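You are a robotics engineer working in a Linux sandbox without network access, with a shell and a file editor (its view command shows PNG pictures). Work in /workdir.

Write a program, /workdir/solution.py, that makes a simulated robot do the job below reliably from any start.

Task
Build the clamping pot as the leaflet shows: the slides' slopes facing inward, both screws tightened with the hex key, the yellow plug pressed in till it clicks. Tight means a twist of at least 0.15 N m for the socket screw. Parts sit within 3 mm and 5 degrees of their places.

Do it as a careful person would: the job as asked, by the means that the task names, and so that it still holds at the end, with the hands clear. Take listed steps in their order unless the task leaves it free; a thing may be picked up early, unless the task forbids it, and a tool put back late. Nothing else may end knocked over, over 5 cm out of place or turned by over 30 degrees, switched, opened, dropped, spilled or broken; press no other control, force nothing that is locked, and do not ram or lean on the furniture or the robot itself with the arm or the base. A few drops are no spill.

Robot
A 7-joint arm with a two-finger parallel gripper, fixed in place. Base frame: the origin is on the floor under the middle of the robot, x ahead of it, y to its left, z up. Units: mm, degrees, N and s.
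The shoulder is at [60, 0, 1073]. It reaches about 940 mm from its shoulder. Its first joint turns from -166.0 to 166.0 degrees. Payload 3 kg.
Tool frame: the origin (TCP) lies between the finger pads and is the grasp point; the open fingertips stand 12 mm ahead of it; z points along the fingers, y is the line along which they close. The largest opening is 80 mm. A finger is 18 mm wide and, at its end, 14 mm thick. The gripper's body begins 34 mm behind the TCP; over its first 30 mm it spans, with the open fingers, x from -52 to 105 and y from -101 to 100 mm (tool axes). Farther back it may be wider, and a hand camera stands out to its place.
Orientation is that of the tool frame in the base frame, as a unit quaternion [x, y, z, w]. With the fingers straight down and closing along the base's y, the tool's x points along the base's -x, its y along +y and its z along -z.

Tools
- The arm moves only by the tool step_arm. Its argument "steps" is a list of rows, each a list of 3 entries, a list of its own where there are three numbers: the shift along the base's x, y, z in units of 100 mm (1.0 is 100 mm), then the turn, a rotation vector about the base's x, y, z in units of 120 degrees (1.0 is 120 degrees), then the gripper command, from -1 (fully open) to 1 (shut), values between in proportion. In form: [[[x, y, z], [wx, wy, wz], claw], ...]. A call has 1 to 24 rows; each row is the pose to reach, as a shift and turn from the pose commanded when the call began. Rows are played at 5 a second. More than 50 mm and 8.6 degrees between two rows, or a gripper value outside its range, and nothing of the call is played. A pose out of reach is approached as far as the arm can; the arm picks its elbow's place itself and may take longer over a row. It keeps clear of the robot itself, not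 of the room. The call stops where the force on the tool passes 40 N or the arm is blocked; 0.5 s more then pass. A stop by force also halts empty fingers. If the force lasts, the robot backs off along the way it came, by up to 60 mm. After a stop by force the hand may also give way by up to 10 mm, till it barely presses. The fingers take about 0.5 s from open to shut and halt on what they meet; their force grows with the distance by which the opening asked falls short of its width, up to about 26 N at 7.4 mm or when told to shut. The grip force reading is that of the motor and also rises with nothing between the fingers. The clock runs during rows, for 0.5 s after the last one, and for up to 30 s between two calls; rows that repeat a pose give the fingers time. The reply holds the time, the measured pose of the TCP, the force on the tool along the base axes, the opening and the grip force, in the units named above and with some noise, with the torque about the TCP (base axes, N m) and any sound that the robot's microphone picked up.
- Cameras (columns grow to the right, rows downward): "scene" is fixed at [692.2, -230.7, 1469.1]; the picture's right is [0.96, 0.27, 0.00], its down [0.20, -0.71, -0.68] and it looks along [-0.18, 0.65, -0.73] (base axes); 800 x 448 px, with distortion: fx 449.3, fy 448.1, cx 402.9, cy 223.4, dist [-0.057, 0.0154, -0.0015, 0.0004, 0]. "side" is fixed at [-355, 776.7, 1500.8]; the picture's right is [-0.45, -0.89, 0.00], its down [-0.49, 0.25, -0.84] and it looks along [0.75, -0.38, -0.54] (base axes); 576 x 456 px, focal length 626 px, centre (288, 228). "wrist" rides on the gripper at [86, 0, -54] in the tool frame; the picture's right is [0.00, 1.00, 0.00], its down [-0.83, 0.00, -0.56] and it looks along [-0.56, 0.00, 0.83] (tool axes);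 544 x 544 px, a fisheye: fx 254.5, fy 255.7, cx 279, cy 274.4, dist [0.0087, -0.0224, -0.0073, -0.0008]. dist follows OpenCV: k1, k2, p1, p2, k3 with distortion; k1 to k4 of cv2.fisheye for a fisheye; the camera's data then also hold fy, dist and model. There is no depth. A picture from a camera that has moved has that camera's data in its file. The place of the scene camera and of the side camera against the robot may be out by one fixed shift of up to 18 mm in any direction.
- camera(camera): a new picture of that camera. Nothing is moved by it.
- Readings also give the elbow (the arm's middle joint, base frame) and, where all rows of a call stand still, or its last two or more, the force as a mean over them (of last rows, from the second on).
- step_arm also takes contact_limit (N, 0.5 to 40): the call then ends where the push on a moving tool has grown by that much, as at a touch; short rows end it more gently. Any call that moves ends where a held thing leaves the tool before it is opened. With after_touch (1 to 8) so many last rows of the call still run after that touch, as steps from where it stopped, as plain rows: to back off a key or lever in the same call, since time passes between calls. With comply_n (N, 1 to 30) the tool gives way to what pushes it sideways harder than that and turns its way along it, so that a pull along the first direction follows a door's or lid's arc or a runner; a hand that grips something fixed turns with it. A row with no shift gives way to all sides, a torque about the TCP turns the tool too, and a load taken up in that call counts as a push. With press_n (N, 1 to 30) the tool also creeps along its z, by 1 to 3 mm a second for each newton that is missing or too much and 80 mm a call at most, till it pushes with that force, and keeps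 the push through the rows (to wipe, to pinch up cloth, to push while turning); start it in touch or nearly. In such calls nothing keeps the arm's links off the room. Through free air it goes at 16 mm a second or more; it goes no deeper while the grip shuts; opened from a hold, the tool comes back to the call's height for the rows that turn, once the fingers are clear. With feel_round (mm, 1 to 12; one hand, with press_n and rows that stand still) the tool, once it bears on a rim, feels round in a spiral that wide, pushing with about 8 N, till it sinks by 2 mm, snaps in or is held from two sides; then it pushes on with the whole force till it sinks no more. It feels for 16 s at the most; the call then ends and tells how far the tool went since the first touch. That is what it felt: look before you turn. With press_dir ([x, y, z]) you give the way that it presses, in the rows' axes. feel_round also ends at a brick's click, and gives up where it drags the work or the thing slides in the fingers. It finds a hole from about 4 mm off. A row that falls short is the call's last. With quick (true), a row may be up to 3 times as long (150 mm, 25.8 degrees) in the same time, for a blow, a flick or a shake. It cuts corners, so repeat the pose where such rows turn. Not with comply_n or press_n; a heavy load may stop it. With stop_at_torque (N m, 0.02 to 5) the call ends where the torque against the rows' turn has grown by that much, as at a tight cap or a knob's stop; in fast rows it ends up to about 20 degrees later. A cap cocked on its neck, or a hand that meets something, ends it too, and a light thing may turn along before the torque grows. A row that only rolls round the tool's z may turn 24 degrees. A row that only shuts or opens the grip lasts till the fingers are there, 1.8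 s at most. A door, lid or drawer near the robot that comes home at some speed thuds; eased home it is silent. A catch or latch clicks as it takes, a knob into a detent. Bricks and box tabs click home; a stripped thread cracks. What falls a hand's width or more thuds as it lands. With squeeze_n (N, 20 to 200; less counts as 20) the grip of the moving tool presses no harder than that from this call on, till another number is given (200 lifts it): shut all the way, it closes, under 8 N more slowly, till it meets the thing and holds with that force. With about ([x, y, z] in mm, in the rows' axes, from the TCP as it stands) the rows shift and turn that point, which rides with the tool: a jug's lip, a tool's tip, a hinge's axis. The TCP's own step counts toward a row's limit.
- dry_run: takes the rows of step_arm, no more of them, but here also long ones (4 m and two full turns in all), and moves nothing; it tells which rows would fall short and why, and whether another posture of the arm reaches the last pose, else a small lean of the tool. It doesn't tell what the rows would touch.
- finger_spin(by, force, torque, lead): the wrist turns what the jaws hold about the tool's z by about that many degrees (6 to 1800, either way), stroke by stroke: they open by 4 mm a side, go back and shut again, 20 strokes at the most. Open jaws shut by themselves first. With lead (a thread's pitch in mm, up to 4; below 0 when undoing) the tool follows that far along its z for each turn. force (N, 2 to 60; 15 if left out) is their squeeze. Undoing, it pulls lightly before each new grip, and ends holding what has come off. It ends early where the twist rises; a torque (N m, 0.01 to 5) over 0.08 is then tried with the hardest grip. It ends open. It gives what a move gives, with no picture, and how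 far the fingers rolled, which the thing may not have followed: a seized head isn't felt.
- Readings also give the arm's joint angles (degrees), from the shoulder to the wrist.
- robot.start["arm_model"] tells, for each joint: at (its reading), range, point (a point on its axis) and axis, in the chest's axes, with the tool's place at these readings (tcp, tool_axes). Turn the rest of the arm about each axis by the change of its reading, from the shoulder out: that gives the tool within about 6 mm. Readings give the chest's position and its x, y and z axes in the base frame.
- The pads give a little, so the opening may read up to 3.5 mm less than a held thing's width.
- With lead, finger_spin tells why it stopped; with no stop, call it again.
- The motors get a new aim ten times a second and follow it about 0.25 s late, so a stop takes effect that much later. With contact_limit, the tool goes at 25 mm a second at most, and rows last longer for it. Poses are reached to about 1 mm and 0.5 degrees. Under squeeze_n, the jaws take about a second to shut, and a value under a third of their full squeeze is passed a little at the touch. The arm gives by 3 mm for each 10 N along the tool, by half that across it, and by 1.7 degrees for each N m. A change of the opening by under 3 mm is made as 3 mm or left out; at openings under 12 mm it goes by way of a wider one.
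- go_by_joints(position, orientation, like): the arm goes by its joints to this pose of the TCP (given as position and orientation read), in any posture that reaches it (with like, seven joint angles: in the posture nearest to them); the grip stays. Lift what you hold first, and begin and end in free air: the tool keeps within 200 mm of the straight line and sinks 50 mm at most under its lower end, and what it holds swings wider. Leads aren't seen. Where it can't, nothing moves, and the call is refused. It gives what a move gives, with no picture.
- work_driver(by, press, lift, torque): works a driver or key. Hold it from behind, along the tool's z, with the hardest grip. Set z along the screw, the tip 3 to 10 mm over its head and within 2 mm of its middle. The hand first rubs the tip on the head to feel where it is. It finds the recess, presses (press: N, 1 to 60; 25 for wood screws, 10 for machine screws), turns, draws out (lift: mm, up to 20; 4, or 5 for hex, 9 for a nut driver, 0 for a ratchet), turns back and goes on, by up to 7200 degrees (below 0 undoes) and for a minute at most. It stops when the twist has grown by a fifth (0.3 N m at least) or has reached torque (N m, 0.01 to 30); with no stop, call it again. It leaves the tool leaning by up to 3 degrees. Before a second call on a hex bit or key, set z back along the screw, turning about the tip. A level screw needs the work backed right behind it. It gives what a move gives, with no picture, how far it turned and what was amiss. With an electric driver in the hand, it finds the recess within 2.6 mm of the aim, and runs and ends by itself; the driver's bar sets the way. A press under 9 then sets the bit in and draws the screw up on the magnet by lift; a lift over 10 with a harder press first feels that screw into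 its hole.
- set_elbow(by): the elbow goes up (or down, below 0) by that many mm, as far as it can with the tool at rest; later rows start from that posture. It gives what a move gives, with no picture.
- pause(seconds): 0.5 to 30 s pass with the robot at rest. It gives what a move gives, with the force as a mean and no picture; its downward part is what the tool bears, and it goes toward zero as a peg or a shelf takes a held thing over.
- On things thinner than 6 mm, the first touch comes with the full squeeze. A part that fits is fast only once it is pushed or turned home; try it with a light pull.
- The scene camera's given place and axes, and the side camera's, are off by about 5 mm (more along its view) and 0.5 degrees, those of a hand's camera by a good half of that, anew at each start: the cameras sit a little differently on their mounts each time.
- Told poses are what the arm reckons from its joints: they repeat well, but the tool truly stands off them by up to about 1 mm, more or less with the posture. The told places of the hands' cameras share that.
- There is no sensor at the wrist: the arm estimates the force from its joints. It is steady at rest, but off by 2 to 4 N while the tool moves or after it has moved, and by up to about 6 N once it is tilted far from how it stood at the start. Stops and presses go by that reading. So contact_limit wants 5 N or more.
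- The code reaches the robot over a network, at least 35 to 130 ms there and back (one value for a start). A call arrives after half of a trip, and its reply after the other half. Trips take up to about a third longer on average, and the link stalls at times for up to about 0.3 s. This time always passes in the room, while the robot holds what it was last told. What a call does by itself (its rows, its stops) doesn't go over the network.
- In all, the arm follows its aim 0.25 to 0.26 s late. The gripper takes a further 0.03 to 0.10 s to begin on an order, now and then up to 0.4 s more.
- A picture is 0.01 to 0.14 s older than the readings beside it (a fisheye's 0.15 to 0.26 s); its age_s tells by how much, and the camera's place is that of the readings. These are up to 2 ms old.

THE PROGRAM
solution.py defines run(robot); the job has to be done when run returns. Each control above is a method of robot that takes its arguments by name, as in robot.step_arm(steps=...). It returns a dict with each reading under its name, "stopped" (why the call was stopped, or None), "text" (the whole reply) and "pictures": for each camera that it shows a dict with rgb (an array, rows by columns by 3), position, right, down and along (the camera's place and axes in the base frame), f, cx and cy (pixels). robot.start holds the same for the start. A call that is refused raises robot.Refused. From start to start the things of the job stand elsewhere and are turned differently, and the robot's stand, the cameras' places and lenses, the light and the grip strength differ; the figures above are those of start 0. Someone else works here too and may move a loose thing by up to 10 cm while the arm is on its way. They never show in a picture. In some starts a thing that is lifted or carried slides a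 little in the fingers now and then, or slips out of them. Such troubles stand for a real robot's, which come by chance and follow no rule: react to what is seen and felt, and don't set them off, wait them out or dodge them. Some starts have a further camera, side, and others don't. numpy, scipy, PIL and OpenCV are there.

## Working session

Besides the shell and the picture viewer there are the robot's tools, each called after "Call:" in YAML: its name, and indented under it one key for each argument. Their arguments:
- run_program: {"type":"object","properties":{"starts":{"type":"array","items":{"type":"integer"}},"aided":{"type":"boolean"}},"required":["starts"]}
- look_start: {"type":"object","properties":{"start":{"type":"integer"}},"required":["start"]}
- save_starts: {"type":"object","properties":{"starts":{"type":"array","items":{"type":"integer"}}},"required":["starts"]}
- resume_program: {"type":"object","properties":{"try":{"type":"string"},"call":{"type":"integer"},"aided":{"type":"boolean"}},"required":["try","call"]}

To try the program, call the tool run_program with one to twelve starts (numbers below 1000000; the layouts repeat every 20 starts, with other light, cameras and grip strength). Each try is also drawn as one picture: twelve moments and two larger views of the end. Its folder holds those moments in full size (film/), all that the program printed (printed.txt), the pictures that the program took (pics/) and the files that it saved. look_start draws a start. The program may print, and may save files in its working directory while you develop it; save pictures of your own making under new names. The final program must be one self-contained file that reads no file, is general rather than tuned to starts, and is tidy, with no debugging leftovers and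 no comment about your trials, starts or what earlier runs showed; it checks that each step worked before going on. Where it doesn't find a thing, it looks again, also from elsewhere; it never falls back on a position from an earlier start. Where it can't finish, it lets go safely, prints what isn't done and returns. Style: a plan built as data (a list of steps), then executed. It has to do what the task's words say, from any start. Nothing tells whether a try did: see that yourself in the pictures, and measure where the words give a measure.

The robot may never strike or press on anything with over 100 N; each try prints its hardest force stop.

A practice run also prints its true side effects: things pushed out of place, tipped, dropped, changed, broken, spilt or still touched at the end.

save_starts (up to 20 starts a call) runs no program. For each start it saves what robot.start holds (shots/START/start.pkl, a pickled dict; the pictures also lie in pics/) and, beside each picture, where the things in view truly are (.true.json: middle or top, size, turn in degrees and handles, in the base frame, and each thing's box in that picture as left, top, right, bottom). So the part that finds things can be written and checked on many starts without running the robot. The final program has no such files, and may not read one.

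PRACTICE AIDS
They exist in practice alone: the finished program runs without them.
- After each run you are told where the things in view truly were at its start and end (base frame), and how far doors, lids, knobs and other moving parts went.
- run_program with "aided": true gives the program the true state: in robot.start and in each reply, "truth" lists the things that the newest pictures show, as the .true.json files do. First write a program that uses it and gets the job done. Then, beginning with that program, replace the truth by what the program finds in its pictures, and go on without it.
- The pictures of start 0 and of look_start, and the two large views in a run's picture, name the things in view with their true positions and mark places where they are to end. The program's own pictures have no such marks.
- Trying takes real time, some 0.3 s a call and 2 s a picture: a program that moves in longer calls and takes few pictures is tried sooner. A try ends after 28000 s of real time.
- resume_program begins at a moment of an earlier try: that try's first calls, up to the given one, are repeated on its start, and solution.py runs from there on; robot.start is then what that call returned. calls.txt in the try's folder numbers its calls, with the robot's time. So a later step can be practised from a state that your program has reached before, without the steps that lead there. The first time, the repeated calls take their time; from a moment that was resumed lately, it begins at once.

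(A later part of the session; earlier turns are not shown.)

```bash
cd /workdir && cat src/70_bench.py src/80_job.py src/90_plan.py | head -c 29000
```

```text
# ---------------------------------------------------------------- the robot at the bench

TALL_PARTS, SMALL_PARTS = ["cover", "key", "plug", "bush"], ["slide", "spring", "screw", "pin"]


class Mishap(Exception):
    """Something went wrong that a new try may put right."""


class Trouble(Exception):
    """Something that the robot could not put right."""


class Bench:
    """What the robot knows of the bench, and how it gets to know it."""

    def __init__(self, robot):
        self.arm = Arm(robot)
        self.fixtures, self.loose, self.views = {}, [], []
        self.fitted = []        # the parts that are in the pot, in the housing's axes
        self.load = None        # the part in the fingers, in the tool's axes
        self.surveys = 0

    @property
    def housing(self):
        return self.fixtures["housing"].pose

    def count(self, kind):
        return sum(part.kind is kind for part in self.fitted)

    def built(self, housing=None):
        return [Thing(part.kind, (self.housing if housing is None else housing) @ part.pose) for part in self.fitted]

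    def things(self, but=None):
        return [*self.fixtures.values(), *self.built(), *(thing for thing in self.loose if thing is not but)]

    def travel(self, goal):
        arm = self.arm
        arm.raise_elbow()
        path = route(Room(self.things()), arm.aim, goal, arm.opening, self.load, self.housing[2, 3] + 45)
        if not arm.move(*path, settle=2):
            raise Mishap(arm.stopped or "the arm fell short")

    def look_from(self, poses):
        views = []
        self.arm.grip(80)
        while poses:
            poses = sorted(poses, key=lambda pose: len(between(self.arm.aim, pose)))
            self.travel(poses.pop(0))
            views.append(self.arm.look())
        return views

    def find_housing(self):
        """Looks where the first pictures suggest, and then all round the robot."""
        arm = self.arm
        places = kit_guesses([View(picture) for picture in arm.robot.start["pictures"].values()])[:4]
        looks = [(place, 300) for place in places] + [(level(angle) * 620, 400) for angle in range(120, -121, -30)]
        for place, distance in looks:
            place = np.r_[place[:2], BENCH_GUESS + HOUSING_HEIGHT]
            pose = arm.pose_to_see(place, heading(place - SHOULDER), 5, distance)
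            if strain(pose) < 0:
                arm.move(shifted(pose, Z * max(0, arm.aim[2, 3] - pose[2, 3])), pose, settle=2)
                housing = find_housing(arm.look(), place, 330)
                if housing is not None and self.calibrate(housing):
                    return
        raise Trouble("the housing was not found")

    def calibrate(self, housing):
        """Looks at the housing from all sides, which tells its place and the camera's."""
        arm, centre, views = self.arm, housing[:3, 3], []
        for yaw, tilt, distance in ((0, 0, 165), (-85, 5, 165), (-85, 30, 165), (0, -20, 200), (85, 5, 165), (85, 30, 165)):
            pose = arm.pose_to_see(centre, heading(centre - SHOULDER) + yaw, tilt, distance)
            if strain(pose) < 0:
                arm.move(pose, settle=2)
                views.append(arm.look())
        sightings = [(view, find_housing(view, centre, 80, heading(housing[:, 0]))) for view in views]
        sightings = [pair for pair in sightings if pair[1] is not None]
        if len(sightings) < 3:
            return False
        arm.mount, housing, _ = calibrate(*zip(*sightings), arm.mount)
        for view in views:
            view.pose = view.tool @ arm.mount
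        self.views = views
        self.fixtures = {"bench": Thing(KINDS["bench"], shifted(housing, -Z * HOUSING_HEIGHT)),
                         "housing": Thing(KINDS["housing"], housing)}
        return True

    def find_fixtures(self):
        fixtures = self.fixtures
        known = [fixtures["housing"]]
        leaflet = find_leaflet(self.views, self.housing) or fixtures.get("leaflet")
        known += [leaflet] if leaflet else []
        for thing in (leaflet, *(find_slab(KINDS[name], self.views, self.housing, known) for name in ("tray", "mat"))):
            if thing:
                fixtures[thing.kind.name] = thing
        if leaflet and "mat" in fixtures:
            mat = fixtures["mat"].pose[:3, 3] - Z * MAT_HEIGHT
            outward = leaflet.pose[:3, 0] * np.sign(leaflet.pose[:3, 0] @ (mat - self.housing[:3, 3]))
            fixtures["other job"] = Thing(KINDS["other job"], upright(mat + OWN_SPACE * outward, heading(outward)))

    def look_at(self, spots, targets, distance, earlier, times, least, subjects=()):
        """New pictures, till the spots have been seen that many times from about that distance."""
        poses = view_poses(self.arm, Room([*self.things(), *subjects]), targets, distance)
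        hiders = [thing for thing in self.things() if thing not in subjects]
        chosen = choose_views(earlier, [self.arm.view_from(pose) for pose in poses], spots, hiders, times, 1.2 * distance, least)
        return self.look_from([view.tool for view in chosen])

    def scan(self, margin, distance, times):
        """Takes pictures till the bench is well seen out to that far from the kit."""
        floor = self.housing[2, 3] - HOUSING_HEIGHT
        points = grid(self.housing[:3, 3] * (1, 1, 0), 600, 20)
        kit = [thing for name, thing in self.fixtures.items() if name in ("housing", "tray", "mat")]
        away = 20 * ndimage.distance_transform_edt(heights(kit, points) == 0)
        points[..., 2] = heights(list(self.fixtures.values()), points)
        wanted = (away <= margin + 70 * (3 - len(kit))) & (points[..., 2] < floor + 65) \
            & (np.linalg.norm(points[..., :2] - SHOULDER[:2], axis=2) < 900)
        targets = points[::4, ::4][wanted[::4, ::4]] * (1, 1, 0) + Z * floor
        self.views += self.look_at(points[wanted] + 6 * Z, targets, distance, self.views, times, 3.0)

    def look_closely(self, *things):
        """Pictures of the things from near by, and from different sides."""
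        spots = np.vstack([thing.middle + ring(0.7 * thing.kind.radius, 6) + Z * 0.5 * (thing.corners[:, 2].max() - thing.middle[2])
                           for thing in things])
        middle = np.mean([thing.middle for thing in things], axis=0)
        radius = max(np.linalg.norm(thing.middle - middle) + thing.kind.radius for thing in things)
        for distance in 110 + radius * np.array([1, 3, 6]):
            views = self.look_at(spots, [middle], distance, [], 2.5, 0.05 * len(spots), things)
            if len(views) > 1:
                break
        return views

    def take_stock(self, names):
        supports = list(self.fixtures.values())
        self.loose = [thing for thing in self.loose if thing.kind.name not in names]
        for kind in (KINDS[name] for name in names):
            if self.count(kind) < kind.count:
                found = detect(kind, self.views, self.housing[:3, 3], 420, supports, self.built() + self.loose)
                self.loose += sorted(found[:kind.count - self.count(kind)], key=lambda part: part.rest)

    def survey(self):
        """Finds the fixtures and all loose parts. Each time it looks farther, and from more sides."""
        if self.surveys:
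            self.views = []
        else:
            self.find_housing()
            self.find_fixtures()
        self.scan(50, 260, 1)
        self.find_fixtures()
        if not all(name in self.fixtures for name in ("tray", "mat", "leaflet")):
            self.scan(120, 260, 2)
            self.find_fixtures()
        self.take_stock(TALL_PARTS)
        self.scan(90 + 40 * min(self.surveys, 4), 190, 2.5 + 0.5 * min(self.surveys, 2))
        self.find_fixtures()
        self.take_stock(TALL_PARTS + SMALL_PARTS)
        self.surveys += 1

    def confirm(self, part):
        """The part as close pictures show it; None if it is not there. Either way, the stock is put right."""
        views = self.look_closely(part)
        place, supports = self.loose.index(part), list(self.fixtures.values())
        self.loose.remove(part)
        found = detect(part.kind, views, part.middle, 25 + part.kind.radius, supports, self.built() + self.loose)
        seen = best_of([*found[:1], settle(part.kind, part.pose, views, self.things())])
        leaning = settle(part.kind, seen.pose, views, self.things(), LEANING)
        if leaning.score > seen.score + 0.08 and angle_between(leaning.pose[:3, 2], seen.pose[:3, 2]) > 5:
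            seen = settle(part.kind, leaning.pose, views, self.things(), LEANING)
        if seen.score < 0.3:
            return None
        self.loose.insert(place, seen)
        return seen


# ---------------------------------------------------------------- building the pot

@dataclass
class Fitting:
    """Where the parts of one kind go, and how they get there."""
    kind: Kind
    seats: list             # their poses in the housing's axes
    lead: list              # the offsets from the seat (outward, up) that they pass; at the last one they are let go
    most_lean: float        # of the tool as it brings them
    slack: float = 2.0      # how far short of the last offset they may be let go
    feel: bool = False      # whether they can be felt into their hole


NUDGES = [(0, 0), (0.8, 0), (-0.8, 0), (0, 0.8), (0, -0.8)]       # outward and sideways, for one try after the other
IN_HAND = (1.0, 0.3, 2.0, 1.0, 6.0, 1.0)        # how far a part may be out in the tool's axes
KEY_GRIP, KEY_DEPTH = 97.0, 42.0                # the handle's middle above the tip, and the tip below the holder's mouth
HEAD_TOP_TIGHT, PLUG_TOP = 25.5, 43.5           # above the housing


def outward(seat):
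    return level(heading(seat[:3, 3]))


class Job(Bench):
    """The steps of the job."""

    # ------------------------------------------------------------ taking and letting go

    def take(self, part, move):
        arm = self.arm
        arm.grip(move.opening)
        self.travel(shifted(move.tool, move.way[-1]))
        seen = settle(part.kind, part.pose, [arm.look()], self.things(part), (0.7, 0.7, 0.1, 0.1, 0.1, 1))
        if seen.score < 0.1:
            raise Mishap(f"the {part.kind.name} is no longer there")
        tool = shifted(move.tool, (seen.middle - part.middle).clip(-1.5, 1.5) * (seen.score > 0.3))
        way = [shifted(tool, shift) for shift in move.way]
        if not arm.creep(*way[-2::-1], tool):
            if np.linalg.norm(arm.pose[:3, 3] - tool[:3, 3]) > 2.5:
                arm.move(*(pose for pose in way if pose[2, 3] > arm.pose[2, 3]), step=15)
                raise Mishap(f"the fingers met something beside the {part.kind.name}")
            arm.move(shifted(arm.pose, 0.6 * Z))
        arm.grip(0)
        if abs(arm.opening + 1 - move.width) > 2.5:
            arm.grip(move.opening)
            arm.move(*way, step=15)
            raise Mishap(f"the fingers did not close on the {part.kind.name}")
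        self.loose.remove(part)
        self.load = Thing(part.kind, shifted(move.held, carry(inverse(arm.pose), tool[:3, 3]) * (1, 0, 1)))
        self.width = arm.opening
        arm.move(*way, step=15)
        self.check_grip()

    def check_grip(self):
        if self.arm.opening < self.width - 3:
            raise Mishap(f"the {self.load.kind.name} slipped out")

    def see_load(self, view):
        """Puts right how the part lies in the fingers, if it has slid."""
        self.check_grip()
        kind, tool, things = self.load.kind, view.tool, self.things()
        pose = tool @ self.load.pose
        kept = settle(kind, pose, [view], things, np.multiply(IN_HAND, 0.1), tool[:3, :3])
        slid = best_of(settle(kind, shifted(pose, -Z * drop), [view], things, IN_HAND, tool[:3, :3]) for drop in (0, 3, 6))
        if slid.score > kept.score + 0.12:
            self.load = Thing(kind, inverse(tool) @ slid.pose)

    def let_go(self):
        """Opens the fingers a little and draws them up. Returns the part as it was when they opened."""
        arm = self.arm
        part, self.load = Thing(self.load.kind, arm.pose @ self.load.pose), None
        arm.grip(self.width + 1 + RELEASE)
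        arm.move(shifted(arm.aim, 45 * Z), step=15)
        return part

    def set_down(self, goal):
        self.travel(shifted(goal, 25 * Z) @ inverse(self.load.pose))
        self.check_grip()
        self.arm.creep(goal @ inverse(self.load.pose))
        return self.let_go()

    def recover(self):
        """After a mishap: empties the hand without dropping anything, and gets it into the open."""
        arm = self.arm
        part = self.load and Thing(self.load.kind, arm.pose @ self.load.pose, 0)
        arm.move(shifted(arm.aim, Z * max(5, self.housing[2, 3] + 70 - arm.aim[2, 3])), step=15)
        if part and arm.opening > 3:
            place = Planner(self.things()).free_places(self.housing)[0]
            part = self.set_down(shifted(part.pose, np.r_[(place - part.middle)[:2], place[2] - part.corners[:, 2].min()]))
        self.load = None
        if part:
            self.loose.insert(0, part)

    def persist(self, action, done, tries):
        for _ in range(tries):
            if done():
                return
            try:
                action()
            except Mishap as mishap:
                print(f"Trying again: {mishap}.")
                self.recover()
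        if not done():
            raise Trouble("it did not work after several tries")

    # ------------------------------------------------------------ fitting parts

    def see_pot(self, views):
        """The housing's pose as these views show it, which takes out the error of the arm's present posture."""
        covered = self.count(KINDS["cover"]) > 0
        hiders = [thing for thing in self.built() if thing.kind.name != "cover"]
        hiders += [Thing(self.load.kind, self.arm.pose @ self.load.pose)] if self.load else []
        for spread, windows in (((1, 1, 0.5, 0.1, 0.1, 0.4), (3, 2, 1.5)), ((5, 5, 0.5, 0.1, 0.1, 3), (12, 8, 5, 3, 2, 1.5))):
            pose, agree = fit(COVER if covered else HOUSING, self.housing, views, spread, windows, hiders)
            if agree > 0.35:
                if np.linalg.norm(change_between(self.housing, pose)) > 2:
                    self.fixtures["housing"].pose = pose
                return pose
        raise Mishap("the pot is not where it stood")

    def free_seats(self, fitting):
        taken = [part.middle for part in self.fitted if part.kind is fitting.kind]
        return [seat for seat in fitting.seats if all(np.linalg.norm(carry(seat, fitting.kind.middle) - at) > 5 for at in taken)]

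    def choose(self, kind, moves_of):
        """A part of that kind that is really there, and a move for it that the arm can make."""
        for listed in [thing for thing in self.loose if thing.kind is kind]:
            part = self.confirm(listed)
            for move in itertools.islice(moves_of(part) if part else (), 12):
                end = move.goal @ inverse(move.held)
                if self.arm.reaches(shifted(move.tool, move.way[-1]), move.tool, shifted(end, 40 * Z), end):
                    return part, move
        self.survey()
        raise Mishap(f"no {kind.name} could be taken")

    def fit_one(self, fitting):
        kind, seats = fitting.kind, self.free_seats(fitting)
        away, up = fitting.lead[-1]
        goals = [self.housing @ shifted(seat, away * outward(seat) + up * Z) for seat in seats]

        def moves_of(part):
            planner = Planner(self.things(part))
            return planner.choices(part, goals, fitting.most_lean, planner.free_places(self.housing))

        part, move = self.choose(kind, moves_of)
        self.take(part, move)
        if move.settled is not None:
            self.set_down(move.goal)
            self.loose.insert(0, Thing(kind, move.settled))
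            return
        seat = shifted(inverse(self.housing) @ move.goal, -up * Z)
        self.insert(fitting, seat)
        self.let_go()
        self.inspect([Thing(kind, seat)])

    def insert(self, fitting, seat):
        """Leads the part in the fingers into its seat."""
        arm, radial = self.arm, outward(seat)

        def path(housing, nudge):
            aside = nudge[0] * radial + nudge[1] * np.cross(Z, radial)
            return [housing @ shifted(seat, aside + away * radial + up * Z) @ inverse(self.load.pose) for away, up in fitting.lead]

        self.travel(shifted(path(self.housing, (0, 0))[0], 12 * Z))
        for nudge in NUDGES:
            view = arm.look()
            self.see_load(view)
            first, *rest = path(self.see_pot([view]), nudge)
            arm.move(shifted(first, 6 * Z), step=10, settle=2)
            error = first[:3, 3] + 6 * Z - arm.pose[:3, 3] if np.linalg.norm(arm.force) < 6 else np.zeros(3)
            arm.creep(*(shifted(pose, error.clip(-1, 1)) for pose in (first, *rest)))
            self.check_grip()
            if arm.pose[2, 3] - rest[-1][2, 3] > fitting.slack and fitting.feel:
                arm.play([arm.aim] * 4, press_n=9, feel_round=3, press_dir=[0, 0, -1])
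            if arm.pose[2, 3] - rest[-1][2, 3] <= fitting.slack:
                return
            arm.move(shifted(arm.pose, 4 * Z), shifted(first, 12 * Z), step=10, settle=2)
        raise Mishap(f"the {fitting.kind.name} did not go in")

    def inspect(self, parts):
        """Looks whether these parts, given in the housing's axes, are in their seats; any that is not is loose again."""
        self.fitted = [part for part in self.fitted if part not in parts]
        views = self.look_closely(*(Thing(part.kind, self.housing @ part.pose) for part in parts))
        self.fitted += parts
        housing = self.see_pot(views)
        for part in parts:
            self.fitted.remove(part)
            things = [Thing(KINDS["housing"], housing), *self.built(housing)]
            seat = Thing(part.kind, housing @ part.pose)
            seen = settle(part.kind, seat.pose, views, things, (1.5, 1.5, 1.5, 4, 4, 4))
            raised = best_of(settle(part.kind, shifted(seat.pose, up * Z), views, things, LEANING) for up in (4, 8, 12))
            seen = raised if raised.score > seen.score + 0.08 else seen
            if seen.score > 0.25 and np.linalg.norm(seen.middle - seat.middle) < 2.5 and angle_between(seen.pose[:3, 2], seat.pose[:3, 2]) < 6:
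                self.fitted.append(part)
            else:
                print(f"A {part.kind.name} is not in its seat.")
                self.loose.insert(0, seen)

    def fit_parts(self, fitting):
        self.persist(lambda: self.fit_one(fitting), lambda: not self.free_seats(fitting), 5 * len(fitting.seats) + 4)

    # ------------------------------------------------------------ the key and the plug

    def key_moves(self, key):
        """The key is held by its handle, from straight above."""
        tools = [pose_of(carry(key.pose, KEY_GRIP * Z), tool_turn(heading(key.pose[:, 0]) + flip)) for flip in (0, 180)]
        held = pose_of(KEY_GRIP * Z, DOWN)
        return [Move(tool, [(KEY_DEPTH + 15) * Z], 40, 18.5, held, tool @ held) for tool in sorted(tools, key=strain)]

    def key_over(self, point, yaw):
        """Brings the key's tip a little over a point in the housing's axes."""
        def tool(housing, height):
            rotation = tool_turn(yaw)
            return pose_of(carry(housing, point + height * Z) - rotation @ self.load.pose[:3, 3], rotation)

        self.travel(tool(self.housing, 14))
        self.check_grip()
        view = self.arm.look()
        pose, agree = fit(KEY_SHAFT, view.tool @ self.load.pose, [view], (1.5, 1.5, 0.5, 1, 1, 0.1), (6, 4, 2, 1.5))
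        if agree > 0.4:
            self.load = Thing(self.load.kind, inverse(view.tool) @ pose)
        self.arm.move(tool(self.see_pot([view]), 6), step=4, settle=2)

    def tighten(self, hole):
        arm, head = self.arm, HEAD_TOP_TIGHT + 6.5
        yaw = heading(carry(self.housing, (*hole, 0)) - SHOULDER) + 45
        for _ in range(10):
            self.key_over(np.array([*hole, head]), yaw)
            arm.read(arm.robot.work_driver(by=3600, press=10, lift=5, torque=0.6))
            arm.lose_aim()
            tip = carry(inverse(self.housing) @ arm.pose, self.load.pose[:3, 3])[2]
            tight = "twist" in (arm.stopped or "") and tip < HEAD_TOP_TIGHT
            arm.move(shifted(arm.aim, Z * max(4, head + 10 - tip)), step=5)
            self.check_grip()
            if tight:
                return
        raise Trouble("a screw did not get tight")

    def tighten_screws(self):
        holes = list(SCREW_HOLES)

        def work():
            key, move = self.choose(KINDS["key"], self.key_moves)
            self.take(key, move)
            self.key_home = move.tool @ self.load.pose
            while holes:
                self.tighten(holes[0])
                holes.pop(0)

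        self.persist(work, lambda: not holes, 4)

    def return_key(self):
        arm, home = self.arm, self.key_home
        tool = pose_of(home[:3, 3], home[:3, :3] @ DOWN)
        tool = shifted(tool, -tool[:3, :3] @ self.load.pose[:3, 3])
        self.travel(shifted(tool, (KEY_DEPTH + 8) * Z))
        arm.creep(tool)
        if arm.pose[2, 3] > tool[2, 3] + 8:
            arm.play([arm.aim] * 4, press_n=8, feel_round=5)
            arm.creep(shifted(arm.aim, Z * (tool[2, 3] - arm.aim[2, 3])))
        if arm.pose[2, 3] > tool[2, 3] + 8:
            raise Trouble("the key did not go into its holder")
        self.loose.append(self.let_go())

    def press_plug(self):
        arm, centre = self.arm, self.housing[:3, 3]
        tool = pose_of(centre + Z * (PLUG_TOP + 12), tool_turn(heading(centre - SHOULDER)))
        arm.grip(16)
        for force in (24, 28, 30):
            self.travel(shifted(tool, 12 * Z))
            arm.creep(shifted(tool, Z))
            arm.play([arm.aim] * 12, press_n=force)
            clicked = "snap" in arm.text or "click" in arm.text
            arm.move(shifted(arm.aim, 30 * Z), step=10, settle=2)
            if clicked:
                return
        raise Trouble("the plug did not click")

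    def withdraw(self):
        self.arm.move(shifted(self.arm.aim, Z * max(0, self.housing[2, 3] + 200 - self.arm.aim[2, 3])))


# ---------------------------------------------------------------- the plan

CHANNELS = [upright((0, 0, 0), yaw) for yaw in range(0, 360, 90)]
BUSH_IN = Fitting(KINDS["bush"], [pose_of((0, 0, -12.5))], [(0, 15), (0, 0.5)], 45, slack=4, feel=True)
SLIDES_IN = Fitting(KINDS["slide"], [channel @ pose_of((25.9, 0, 0.5)) for channel in CHANNELS],
                    [(1.6, 10), (1.6, 2), (0, 2), (0, 0.7)], 15, slack=3)
SPRINGS_IN = Fitting(KINDS["spring"], [channel @ pose_of((47.9, 0, 0.5), turn(90 * Y)) for channel in CHANNELS],
                     [(3, 18), (3, 8.5), (0, 8.5), (0, 2.7)], 15, slack=1.5)
PINS_IN = Fitting(KINDS["pin"], [pose_of((*hole, -11.5)) for hole in DOWEL_HOLES], [(0, 14), (0, 0.5)], 45, slack=4, feel=True)
COVER_ON = Fitting(KINDS["cover"], [np.eye(4)], [(0, 21), (0, 0.3)], 25, feel=True)
SCREWS_IN = Fitting(KINDS["screw"], [pose_of((*hole, -1)) for hole in SCREW_HOLES], [(0, 21), (0, 4)], 55, slack=5, feel=True)
PLUG_IN = Fitting(KINDS["plug"], [pose_of((0, 0, 25.8))], [(0, 9), (0, 1.5)], 45, slack=2.5)

PLAN = [
    ("find the kit", Job.survey),
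    ("put the bush into the bore", Job.fit_parts, BUSH_IN),
    ("put the slides into the channels, slopes inward", Job.fit_parts, SLIDES_IN),
    ("put the springs behind the slides", Job.fit_parts, SPRINGS_IN),
    ("put the pins into the green holes", Job.fit_parts, PINS_IN),
    ("put the cover on the pins", Job.fit_parts, COVER_ON),
    ("put the screws into their holes", Job.fit_parts, SCREWS_IN),
    ("tighten both screws with the hex key", Job.tighten_screws),
    ("put the key back", Job.return_key),
    ("put the plug into the cover", Job.fit_parts, PLUG_IN),
    ("press the plug in till it clicks", Job.press_plug),
    ("take the hand away", Job.withdraw),
]


def run(robot):
    job = Job(robot)
    for number, (title, action, *details) in enumerate(PLAN):
        try:
            action(job, *details)
        except (Trouble, Mishap, robot.Refused) as trouble:
            print(f"Stopped: {trouble}. Not done: {'; '.join(step[0] for step in PLAN[number:])}.")
            job.recover()
            return
        print(f"Done: {title}.")
```

```bash
cd /workdir && cat src/30_vision.py src/40_arm.py
```

```text
# ---------------------------------------------------------------- pictures

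class View:
    """One picture with its camera. For the wrist camera, mount is the camera's pose in the tool's axes."""

    def __init__(self, picture, tool=None, opening=80.0, mount=None):
        self.image = picture["rgb"]
        self.focal = np.array([picture["f"], picture.get("fy", picture["f"])])
        self.centre = np.array([picture["cx"], picture["cy"]])
        self.fisheye = picture.get("model") == "fisheye"
        self.dist = np.array(picture.get("dist", np.zeros(5)), float)
        axes = np.array([picture["right"], picture["down"], picture["along"]], float).T
        self.told = pose_of(picture["position"], Rotation.from_matrix(axes).as_matrix())
        self.tool, self.opening = tool, opening
        self.pose = self.told if mount is None else tool @ mount

    @property
    def eye(self):
        return self.pose[:3, 3]

    def lens(self, points):
        """Pixels of points given in the camera's axes."""
        k = self.dist
        if self.fisheye:
            radius = np.hypot(points[..., 0], points[..., 1]) + 1e-9
            angle = np.minimum(np.arctan2(radius, points[..., 2]), 1.3)
            square = angle * angle
            bent = angle * (1 + square * (k[0] + square * (k[1] + square * (k[2] + square * k[3]))))
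            return points[..., :2] * (bent / radius)[..., None] * self.focal + self.centre
        x, y = np.moveaxis(points[..., :2] / np.maximum(points[..., 2:], 1e-3), -1, 0)
        r2 = x * x + y * y
        gain = 1 + np.polyval([k[4], k[1], k[0], 0], np.minimum(r2, 2))
        return np.stack([x * gain + 2 * k[2] * x * y + k[3] * (r2 + 2 * x * x),
                         y * gain + k[2] * (r2 + 2 * y * y) + 2 * k[3] * x * y], -1) * self.focal + self.centre

    def project(self, points):
        return self.lens((points - self.eye) @ self.pose[:3, :3])

    def within(self, pixels, border=8):
        size = np.array(self.image.shape[1::-1])
        inside = ((pixels > border) & (pixels < size - 1 - border)).all(-1)
        return inside & (np.linalg.norm(pixels - self.centre, axis=-1) < size[0] / 2 - border) if self.fisheye else inside

    def shows(self, points, things=(), margin=1.0):
        """Whether each point is in the picture and not behind the hand or one of the things."""
        shown = self.within(self.project(points))
        if self.tool is not None:
            back = inverse(self.tool)
            local, eye = carry(back, points), carry(back, self.eye)
            for solid in hand(self.opening).solids:
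                shown &= ~solid.hides(local, eye, min(margin, 1.0))
        for thing in things:
            shown &= ~thing.shape.hides(thing.pose, points, self.eye, margin)
        return shown

    def sample(self, image, points):
        return sample(image, self.project(points))

    @functools.lru_cache(maxsize=6)
    def smooth(self):
        return cv2.GaussianBlur(self.image.astype(np.float32), (0, 0), 0.7)

    @functools.lru_cache(maxsize=30)
    def mask(self, colour):
        """How much each pixel has of that colour, from 0 to 1. The picture's light grey parts count as white."""
        pixels = self.smooth()[::6, ::6].reshape(-1, 3)
        grey = pixels[(np.ptp(pixels, axis=1) < 0.2 * pixels.max(1)) & (pixels.min(1) > 25)]
        white = np.median(grey / grey.mean(1, keepdims=True), axis=0) * np.percentile(grey.mean(1), 65)
        return COLOURS[colour](*(plane / float(full) for plane, full in zip(cv2.split(self.smooth()), white)))


def ramp(value, low, high):
    return np.clip((value - low) / (high - low), 0, 1)


def against_ground(light):
    """The brightness as a share of what it would be without small dark things."""
    return (light + 0.03) / (cv2.morphologyEx(light, cv2.MORPH_CLOSE, np.ones((71, 71))) + 0.03)


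COLOURS = {
    "yellow": lambda r, g, b: ramp((np.minimum(r, g) - b) / (g + 0.12), 0.24, 0.44) * ramp(g / (r + 0.01), 0.5, 0.6),
    "red": lambda r, g, b: ramp((r - np.maximum(g, b)) / (r + 0.12), 0.25, 0.45) * ramp((g - b) / (r + 0.12), 0.2, 0.1),
    "orange": lambda r, g, b: ramp((r - g) / (r + 0.12), 0.3, 0.45) * ramp((g - b) / (r + 0.12), 0.06, 0.14),
    "blue": lambda r, g, b: ramp((b - r) / (b + 0.12), 0.2, 0.45) * ramp((b - g) / (b + 0.12), 0.05, 0.2),
    "green": lambda r, g, b: ramp((g - (r + b) / 2) / (g + 0.12), 0.05, 0.25) * ramp((g - r) / (g + 0.12), 0.02, 0.12),
    "cream": lambda r, g, b: ramp((r - b) / (r + 0.12), 0.05, 0.11) * ramp((r - b) / (r + 0.12), 0.45, 0.35),
    "dark": lambda r, g, b: ramp(np.maximum(np.maximum(r, g), b), 0.75, 0.55),
    "black": lambda r, g, b: ramp(against_ground(np.maximum(np.maximum(r, g), b)), 0.72, 0.18),
}


def hand(opening):
    return hand_shape(round(2 * opening) / 2)


def sample(image, pixels):
    """The image's values at any array of pixels."""
    flat = np.clip(pixels, -9, 9999).reshape(-1, 2).astype(np.float32)
    rows = np.pad(flat, ((0, 1024 - len(flat) % 1024), (0, 0))).reshape(-1, 1024, 2)
    values = cv2.remap(image, rows, None, cv2.INTER_LINEAR).reshape(-1, *image.shape[2:])
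    return values[:len(flat)].reshape(*pixels.shape[:-1], *image.shape[2:])


def grid(centre, reach, step):
    """A level square of points around centre, indexed [y, x]."""
    offsets = np.arange(-reach, reach + step / 2, step)
    xs, ys = np.meshgrid(offsets, offsets)
    return np.stack([xs, ys, 0 * xs], -1) + centre


def peaks(score, least, spacing):
    """Indices of the local maxima above least, the highest first."""
    found = []
    tops = np.argwhere((score == ndimage.maximum_filter(score, 3)) & (score > least))
    for index in sorted(tops, key=lambda i: -score[tuple(i)]):
        if all(np.hypot(*(index - other)) > spacing for other in found):
            found.append(index)
    return [tuple(index) for index in found]


# ---------------------------------------------------------------- fitting shapes to edges

@dataclass
class Edges:
    """Points of a shape's edges, and the lines in one picture on which they were found."""
    points: np.ndarray
    pixels: np.ndarray
    normals: np.ndarray
    weights: np.ndarray

    def misses(self, view, in_camera):
        """In pixels, for each of several poses in the camera's axes."""
        points = self.points @ in_camera[:, :3, :3].transpose(0, 2, 1) + in_camera[:, None, :3, 3]
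        return ((view.lens(points) - self.pixels) * self.normals).sum(-1)

    def slopes(self, view, in_camera, changed):
        """The misses, and how they grow toward each of the slightly changed poses."""
        misses = self.misses(view, np.array([in_camera, *changed]))
        return misses[0], (misses[1:] - misses[0]).T

    def trust(self, misses, window):
        return self.weights / (1 + (misses / max(0.5, window / 4)) ** 2) ** 2


def outline(view, shape, pose, things, outline_only):
    """The shape's edges that show in the view: their points, their pixels, and the ways along and across them."""
    points, tangents = shape.edges_from(carry(inverse(pose), view.eye), outline_only)
    shown = view.shows(carry(pose, points), things)
    points, tangents = points[shown], tangents[shown]
    pixels = view.project(carry(pose, points))
    forward = unit(view.project(carry(pose, points + 0.1 * tangents)) - pixels)
    return points, pixels, forward, forward[:, ::-1] * (-1, 1)


def find_edges(view, shape, pose, window, things=(), colour=None):
    """Looks up to window pixels to both sides of each edge of the shape for a step in the picture.

    With a colour, it looks along the outline for the place where that colour ends.
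    """
    points, pixels, forward, normals = outline(view, shape, pose, things, colour is not None)
    offsets = np.arange(-window - 1.5, window + 1.6, 0.5)
    lines = pixels[:, None] + offsets[:, None] * normals[:, None]
    image = view.smooth() if colour is None else view.mask(colour)
    profile = sample(image, np.array([lines + side * forward[:, None] for side in (-1, 0, 1)])).mean(0)
    rise = profile[:, 2:] - profile[:, :-2]
    if colour is None:
        grey = rise.mean(2, keepdims=True)
        steep = np.sqrt(grey[..., 0] ** 2 + 2 * ((rise - grey) ** 2).sum(2))
    else:
        steep = np.maximum(-25 * rise, 0)
    crest = (steep[:, 1:-1] >= steep[:, :-2]) & (steep[:, 1:-1] > steep[:, 2:])
    offsets = offsets[2:-2]
    best = np.argmax(crest * np.sqrt(steep[:, 1:-1]) * np.exp(-0.7 * (offsets / window) ** 2), axis=1)
    rows = np.arange(len(points))
    before, top, after = (steep[rows, best + i] for i in range(3))
    found = offsets[best] + 0.25 * (before - after) / np.minimum(before - 2 * top + after, -1e-6)
    weights = crest[rows, best] * ramp(top, 1.2, 5)
    return Edges(points, pixels + normals * np.clip(found, -99, 99)[:, None], normals, weights)


EDGE_NOISE = 0.7     # pixels
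PROBES = 0.01 * np.eye(6)


def fit(shape, pose, views, spread, windows=(5, 3, 2, 1.5), things=(), axes=None, colour=None):
    """Moves the shape onto the edges in the views. Returns its pose and the share of edges that agree.

    spread tells how far the pose may be out, along and about the given axes (the base's by default).
    """
    basis = np.kron(np.eye(2), np.eye(3) if axes is None else axes)
    stiffness = basis @ np.diag(1 / np.square(spread)) @ basis.T
    guess, agree = pose, np.zeros(1)
    corners = carry(pose, np.vstack([shape.corners, shape.points, *(spots[::3] for _, spots, _, _ in shape.outlines)]))
    hiders = [[thing for thing in things if thing.shape.hides(thing.pose, corners, view.eye, 4).any()] for view in views]
    for window in windows:
        found = [(view, find_edges(view, shape, pose, window, near, colour)) for view, near in zip(views, hiders)]
        for _ in range(3):
            matrix, pull, agree = stiffness.copy(), stiffness @ change_between(pose, guess), []
            changed = [nudged(pose, probe) for probe in PROBES]
            for view, edges in found:
                back = inverse(view.pose)
                misses, slopes = edges.slopes(view, back @ pose, [back @ other for other in changed])
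                weighted = slopes.T * edges.trust(misses, window) / (0.01 * EDGE_NOISE ** 2)
                matrix += weighted @ slopes / 0.01
                pull -= weighted @ misses
                agree.append(edges.weights * np.exp(-0.5 * (misses / 0.8) ** 2))
            pose = nudged(pose, np.linalg.solve(matrix, pull))
    agree = np.concatenate(agree)
    return pose, agree.sum() / max(len(agree), 12)


def calibrate(views, sightings, mount):
    """Finds the wrist camera's true mount together with the housing's pose, from views all round it.

    sightings holds the housing's pose as each view alone gives it. Every view may also be a little
    out by itself, as the arm's reckoning is.
    """
    housing = sightings[0]
    spread = np.r_[5, 5, 5, 0.5, 0.5, 0.5, 20, 20, 20, 0.02, 0.02, 20, np.tile([0.3] * 3 + [0.06] * 3, len(views))]
    state = np.zeros(len(spread))

    def in_camera(view, own):
        return inverse(nudged(view.tool @ nudged(mount, own[:6]), own[12:])) @ nudged(housing, own[6:12])

    found = [find_edges(view, HOUSING, sighting, 1.5) for view, sighting in zip(views, sightings)]
    for window in (200, 100, 20, 8, 4, 2, 2, 2):
        matrix, pull, agree = np.diag(1 / spread ** 2), -state / spread ** 2, []
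        for i, (view, edges) in enumerate(zip(views, found)):
            slot = np.r_[:12, 12 + 6 * i:18 + 6 * i]
            changed = [in_camera(view, state[slot] + probe) for probe in 0.01 * np.eye(18)]
            misses, slopes = edges.slopes(view, in_camera(view, state[slot]), changed)
            weighted = slopes.T * edges.trust(misses, window) / (0.01 * EDGE_NOISE ** 2)
            matrix[np.ix_(slot, slot)] += weighted @ slopes / 0.01
            pull[slot] -= weighted @ misses
            agree.append(np.mean(edges.weights * np.exp(-0.5 * (misses / 0.8) ** 2)))
        state += np.linalg.solve(matrix, pull)
    return nudged(mount, state[:6]), nudged(housing, state[6:12]), min(agree)


# ---------------------------------------------------------------- the arm

DOWN = np.diag([-1.0, 1.0, -1.0])
SHOULDER = np.array([60.0, 0.0, 1073.0])
GIVE = np.array([0.15, 0.15, 0.3])      # mm for each newton
YAW_RANGE = (-105.0, 195.0)      # of the tool, against the direction in which the arm points


def tool_turn(yaw, tilt=0.0, roll=0.0):
    """Fingers down, the camera looking along yaw. A positive tilt lifts the camera's side."""
    return turn(Z * yaw) @ turn(Y * tilt) @ turn(X * roll) @ DOWN


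def lean_and_yaw(pose):
    """The tool's lean off the vertical (a rotation vector), and its yaw as the wrist joint has to count it."""
    lean = swing(-Z, pose[:3, 2])
    bearing = heading(pose[:3, 3] - 210 * pose[:3, 2] - SHOULDER)
    yaw = heading((lean.T @ pose[:3, :3] @ DOWN)[:, 0])
    return turn_of(lean), bearing + 45 + wrap(yaw - bearing - 45), bearing


def strain(pose):
    """Roughly how far the pose lies beyond what the arm reaches with ease; below zero it is within."""
    _, yaw, bearing = lean_and_yaw(pose)
    wrist = pose[:3, 3] - 210 * pose[:3, 2] - SHOULDER
    ahead = wrist @ pose[:3, 2]
    stretch = np.hypot(np.sqrt(max(wrist @ wrist - ahead ** 2, 0)) - 88, ahead)
    return max(stretch - 708, 330 - stretch, YAW_RANGE[0] - yaw + bearing, yaw - bearing - YAW_RANGE[1])


def between(start, end, step=45.0):
    """Poses from start (left out) to end, turning the way round that the wrist allows."""
    (lean0, yaw0, _), (lean1, yaw1, _) = lean_and_yaw(start), lean_and_yaw(end)
    shift = end[:3, 3] - start[:3, 3]
    count = int(np.ceil(max(1e-3, np.linalg.norm(shift) / step, (np.linalg.norm(lean1 - lean0) + abs(yaw1 - yaw0)) / 8)))
    return [pose_of(start[:3, 3] + share * shift,
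                    turn(lean0 + share * (lean1 - lean0)) @ tool_turn(yaw0 + share * (yaw1 - yaw0)))
            for share in np.arange(1, count + 1) / count]


class Arm:
    """Drives the robot to absolute poses and keeps its last readings."""

    def __init__(self, robot):
        self.robot = robot
        self.read(robot.start)
        self.aim, self.adrift = self.pose, True
        self.claw = float(np.clip(1 - self.opening / 40, -1, 1))
        self.first_picture = robot.start["pictures"]["wrist"]
        self.mount = inverse(self.pose) @ View(self.first_picture).told

    def read(self, reply):
        self.reply, self.text, self.stopped = reply, reply["text"], reply["stopped"]
        self.pose = pose_of(reply["position"], Rotation.from_quat(reply["orientation"]).as_matrix())
        self.opening, self.force = reply["gripper_width"], np.array(reply["force"], float)

    def rows(self, poses):
        changes = [change_between(self.aim, pose) for pose in poses]
        return [[(change[:3] / 100).tolist(), (change[3:] / 120).tolist(), self.claw] for change in changes]

    def play(self, poses, **options):
        """Goes through the poses. Returns whether it came to the last one without a stop."""
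        for first in range(0, len(poses), 24):
            batch = poses[first:first + 24]
            self.read(self.robot.step_arm(steps=self.rows(batch), **options))
            if self.stopped or "out of reach" in self.text or "press_n" in options:
                self.lose_aim()
                return False
            self.aim = batch[-1]
            at_rest = len(batch) > 1 and batch[-2] is batch[-1] and np.linalg.norm(self.force) < 5
            if at_rest and self.adrift and np.linalg.norm(self.pose[:3, 3] - self.aim[:3, 3]) > 0.8:
                self.aim = self.pose
            self.adrift &= not at_rest
        return True

    def lose_aim(self):
        """After a call that ends by itself, the aim is only known from where the tool is and how hard it presses."""
        self.aim, self.adrift = shifted(self.pose, -GIVE * self.force * (np.linalg.norm(self.force) > 4)), True

    def move(self, *poses, step=45.0, settle=1, **options):
        path = [self.aim]
        for pose in poses:
            path += between(path[-1], pose, step)
        return self.play(path[1:] + path[-1:] * settle, **options)

    def creep(self, *poses):
        """Goes slowly, and only till the tool touches something."""
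        return self.move(*poses, step=2.0, contact_limit=8)

    def reaches(self, *poses):
        path = [self.aim]
        for pose in poses:
            steps = between(path[-1], pose)
            path += steps[::-(len(steps) // (24 // len(poses)) + 1)][::-1]
        return "fall short" not in self.robot.dry_run(steps=self.rows(path[1:]))["text"]

    def raise_elbow(self):
        """Leaning the tool swings the elbow aside, where it would stay."""
        if abs(self.reply["joint angles"][2]) > 25:
            self.read(self.robot.set_elbow(by=250))

    def grip(self, opening):
        claw = float(np.clip(1 - opening / 40, -1, 1))
        if claw != self.claw:
            self.claw = claw
            self.play([self.aim] * 2)

    def look(self):
        return View(self.robot.camera(camera="wrist")["pictures"]["wrist"], self.pose, self.opening, self.mount)

    def view_from(self, tool):
        """What the camera would have in sight with the open hand at that pose."""
        return View(self.first_picture, tool, 80.0, self.mount)

    def pose_to_see(self, target, yaw, tilt, distance):
        """The tool pose that has the target in the middle of the wrist picture."""
        rotation = tool_turn(yaw, tilt)
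        return pose_of(target - rotation @ carry(self.mount, Z * distance), rotation)
```

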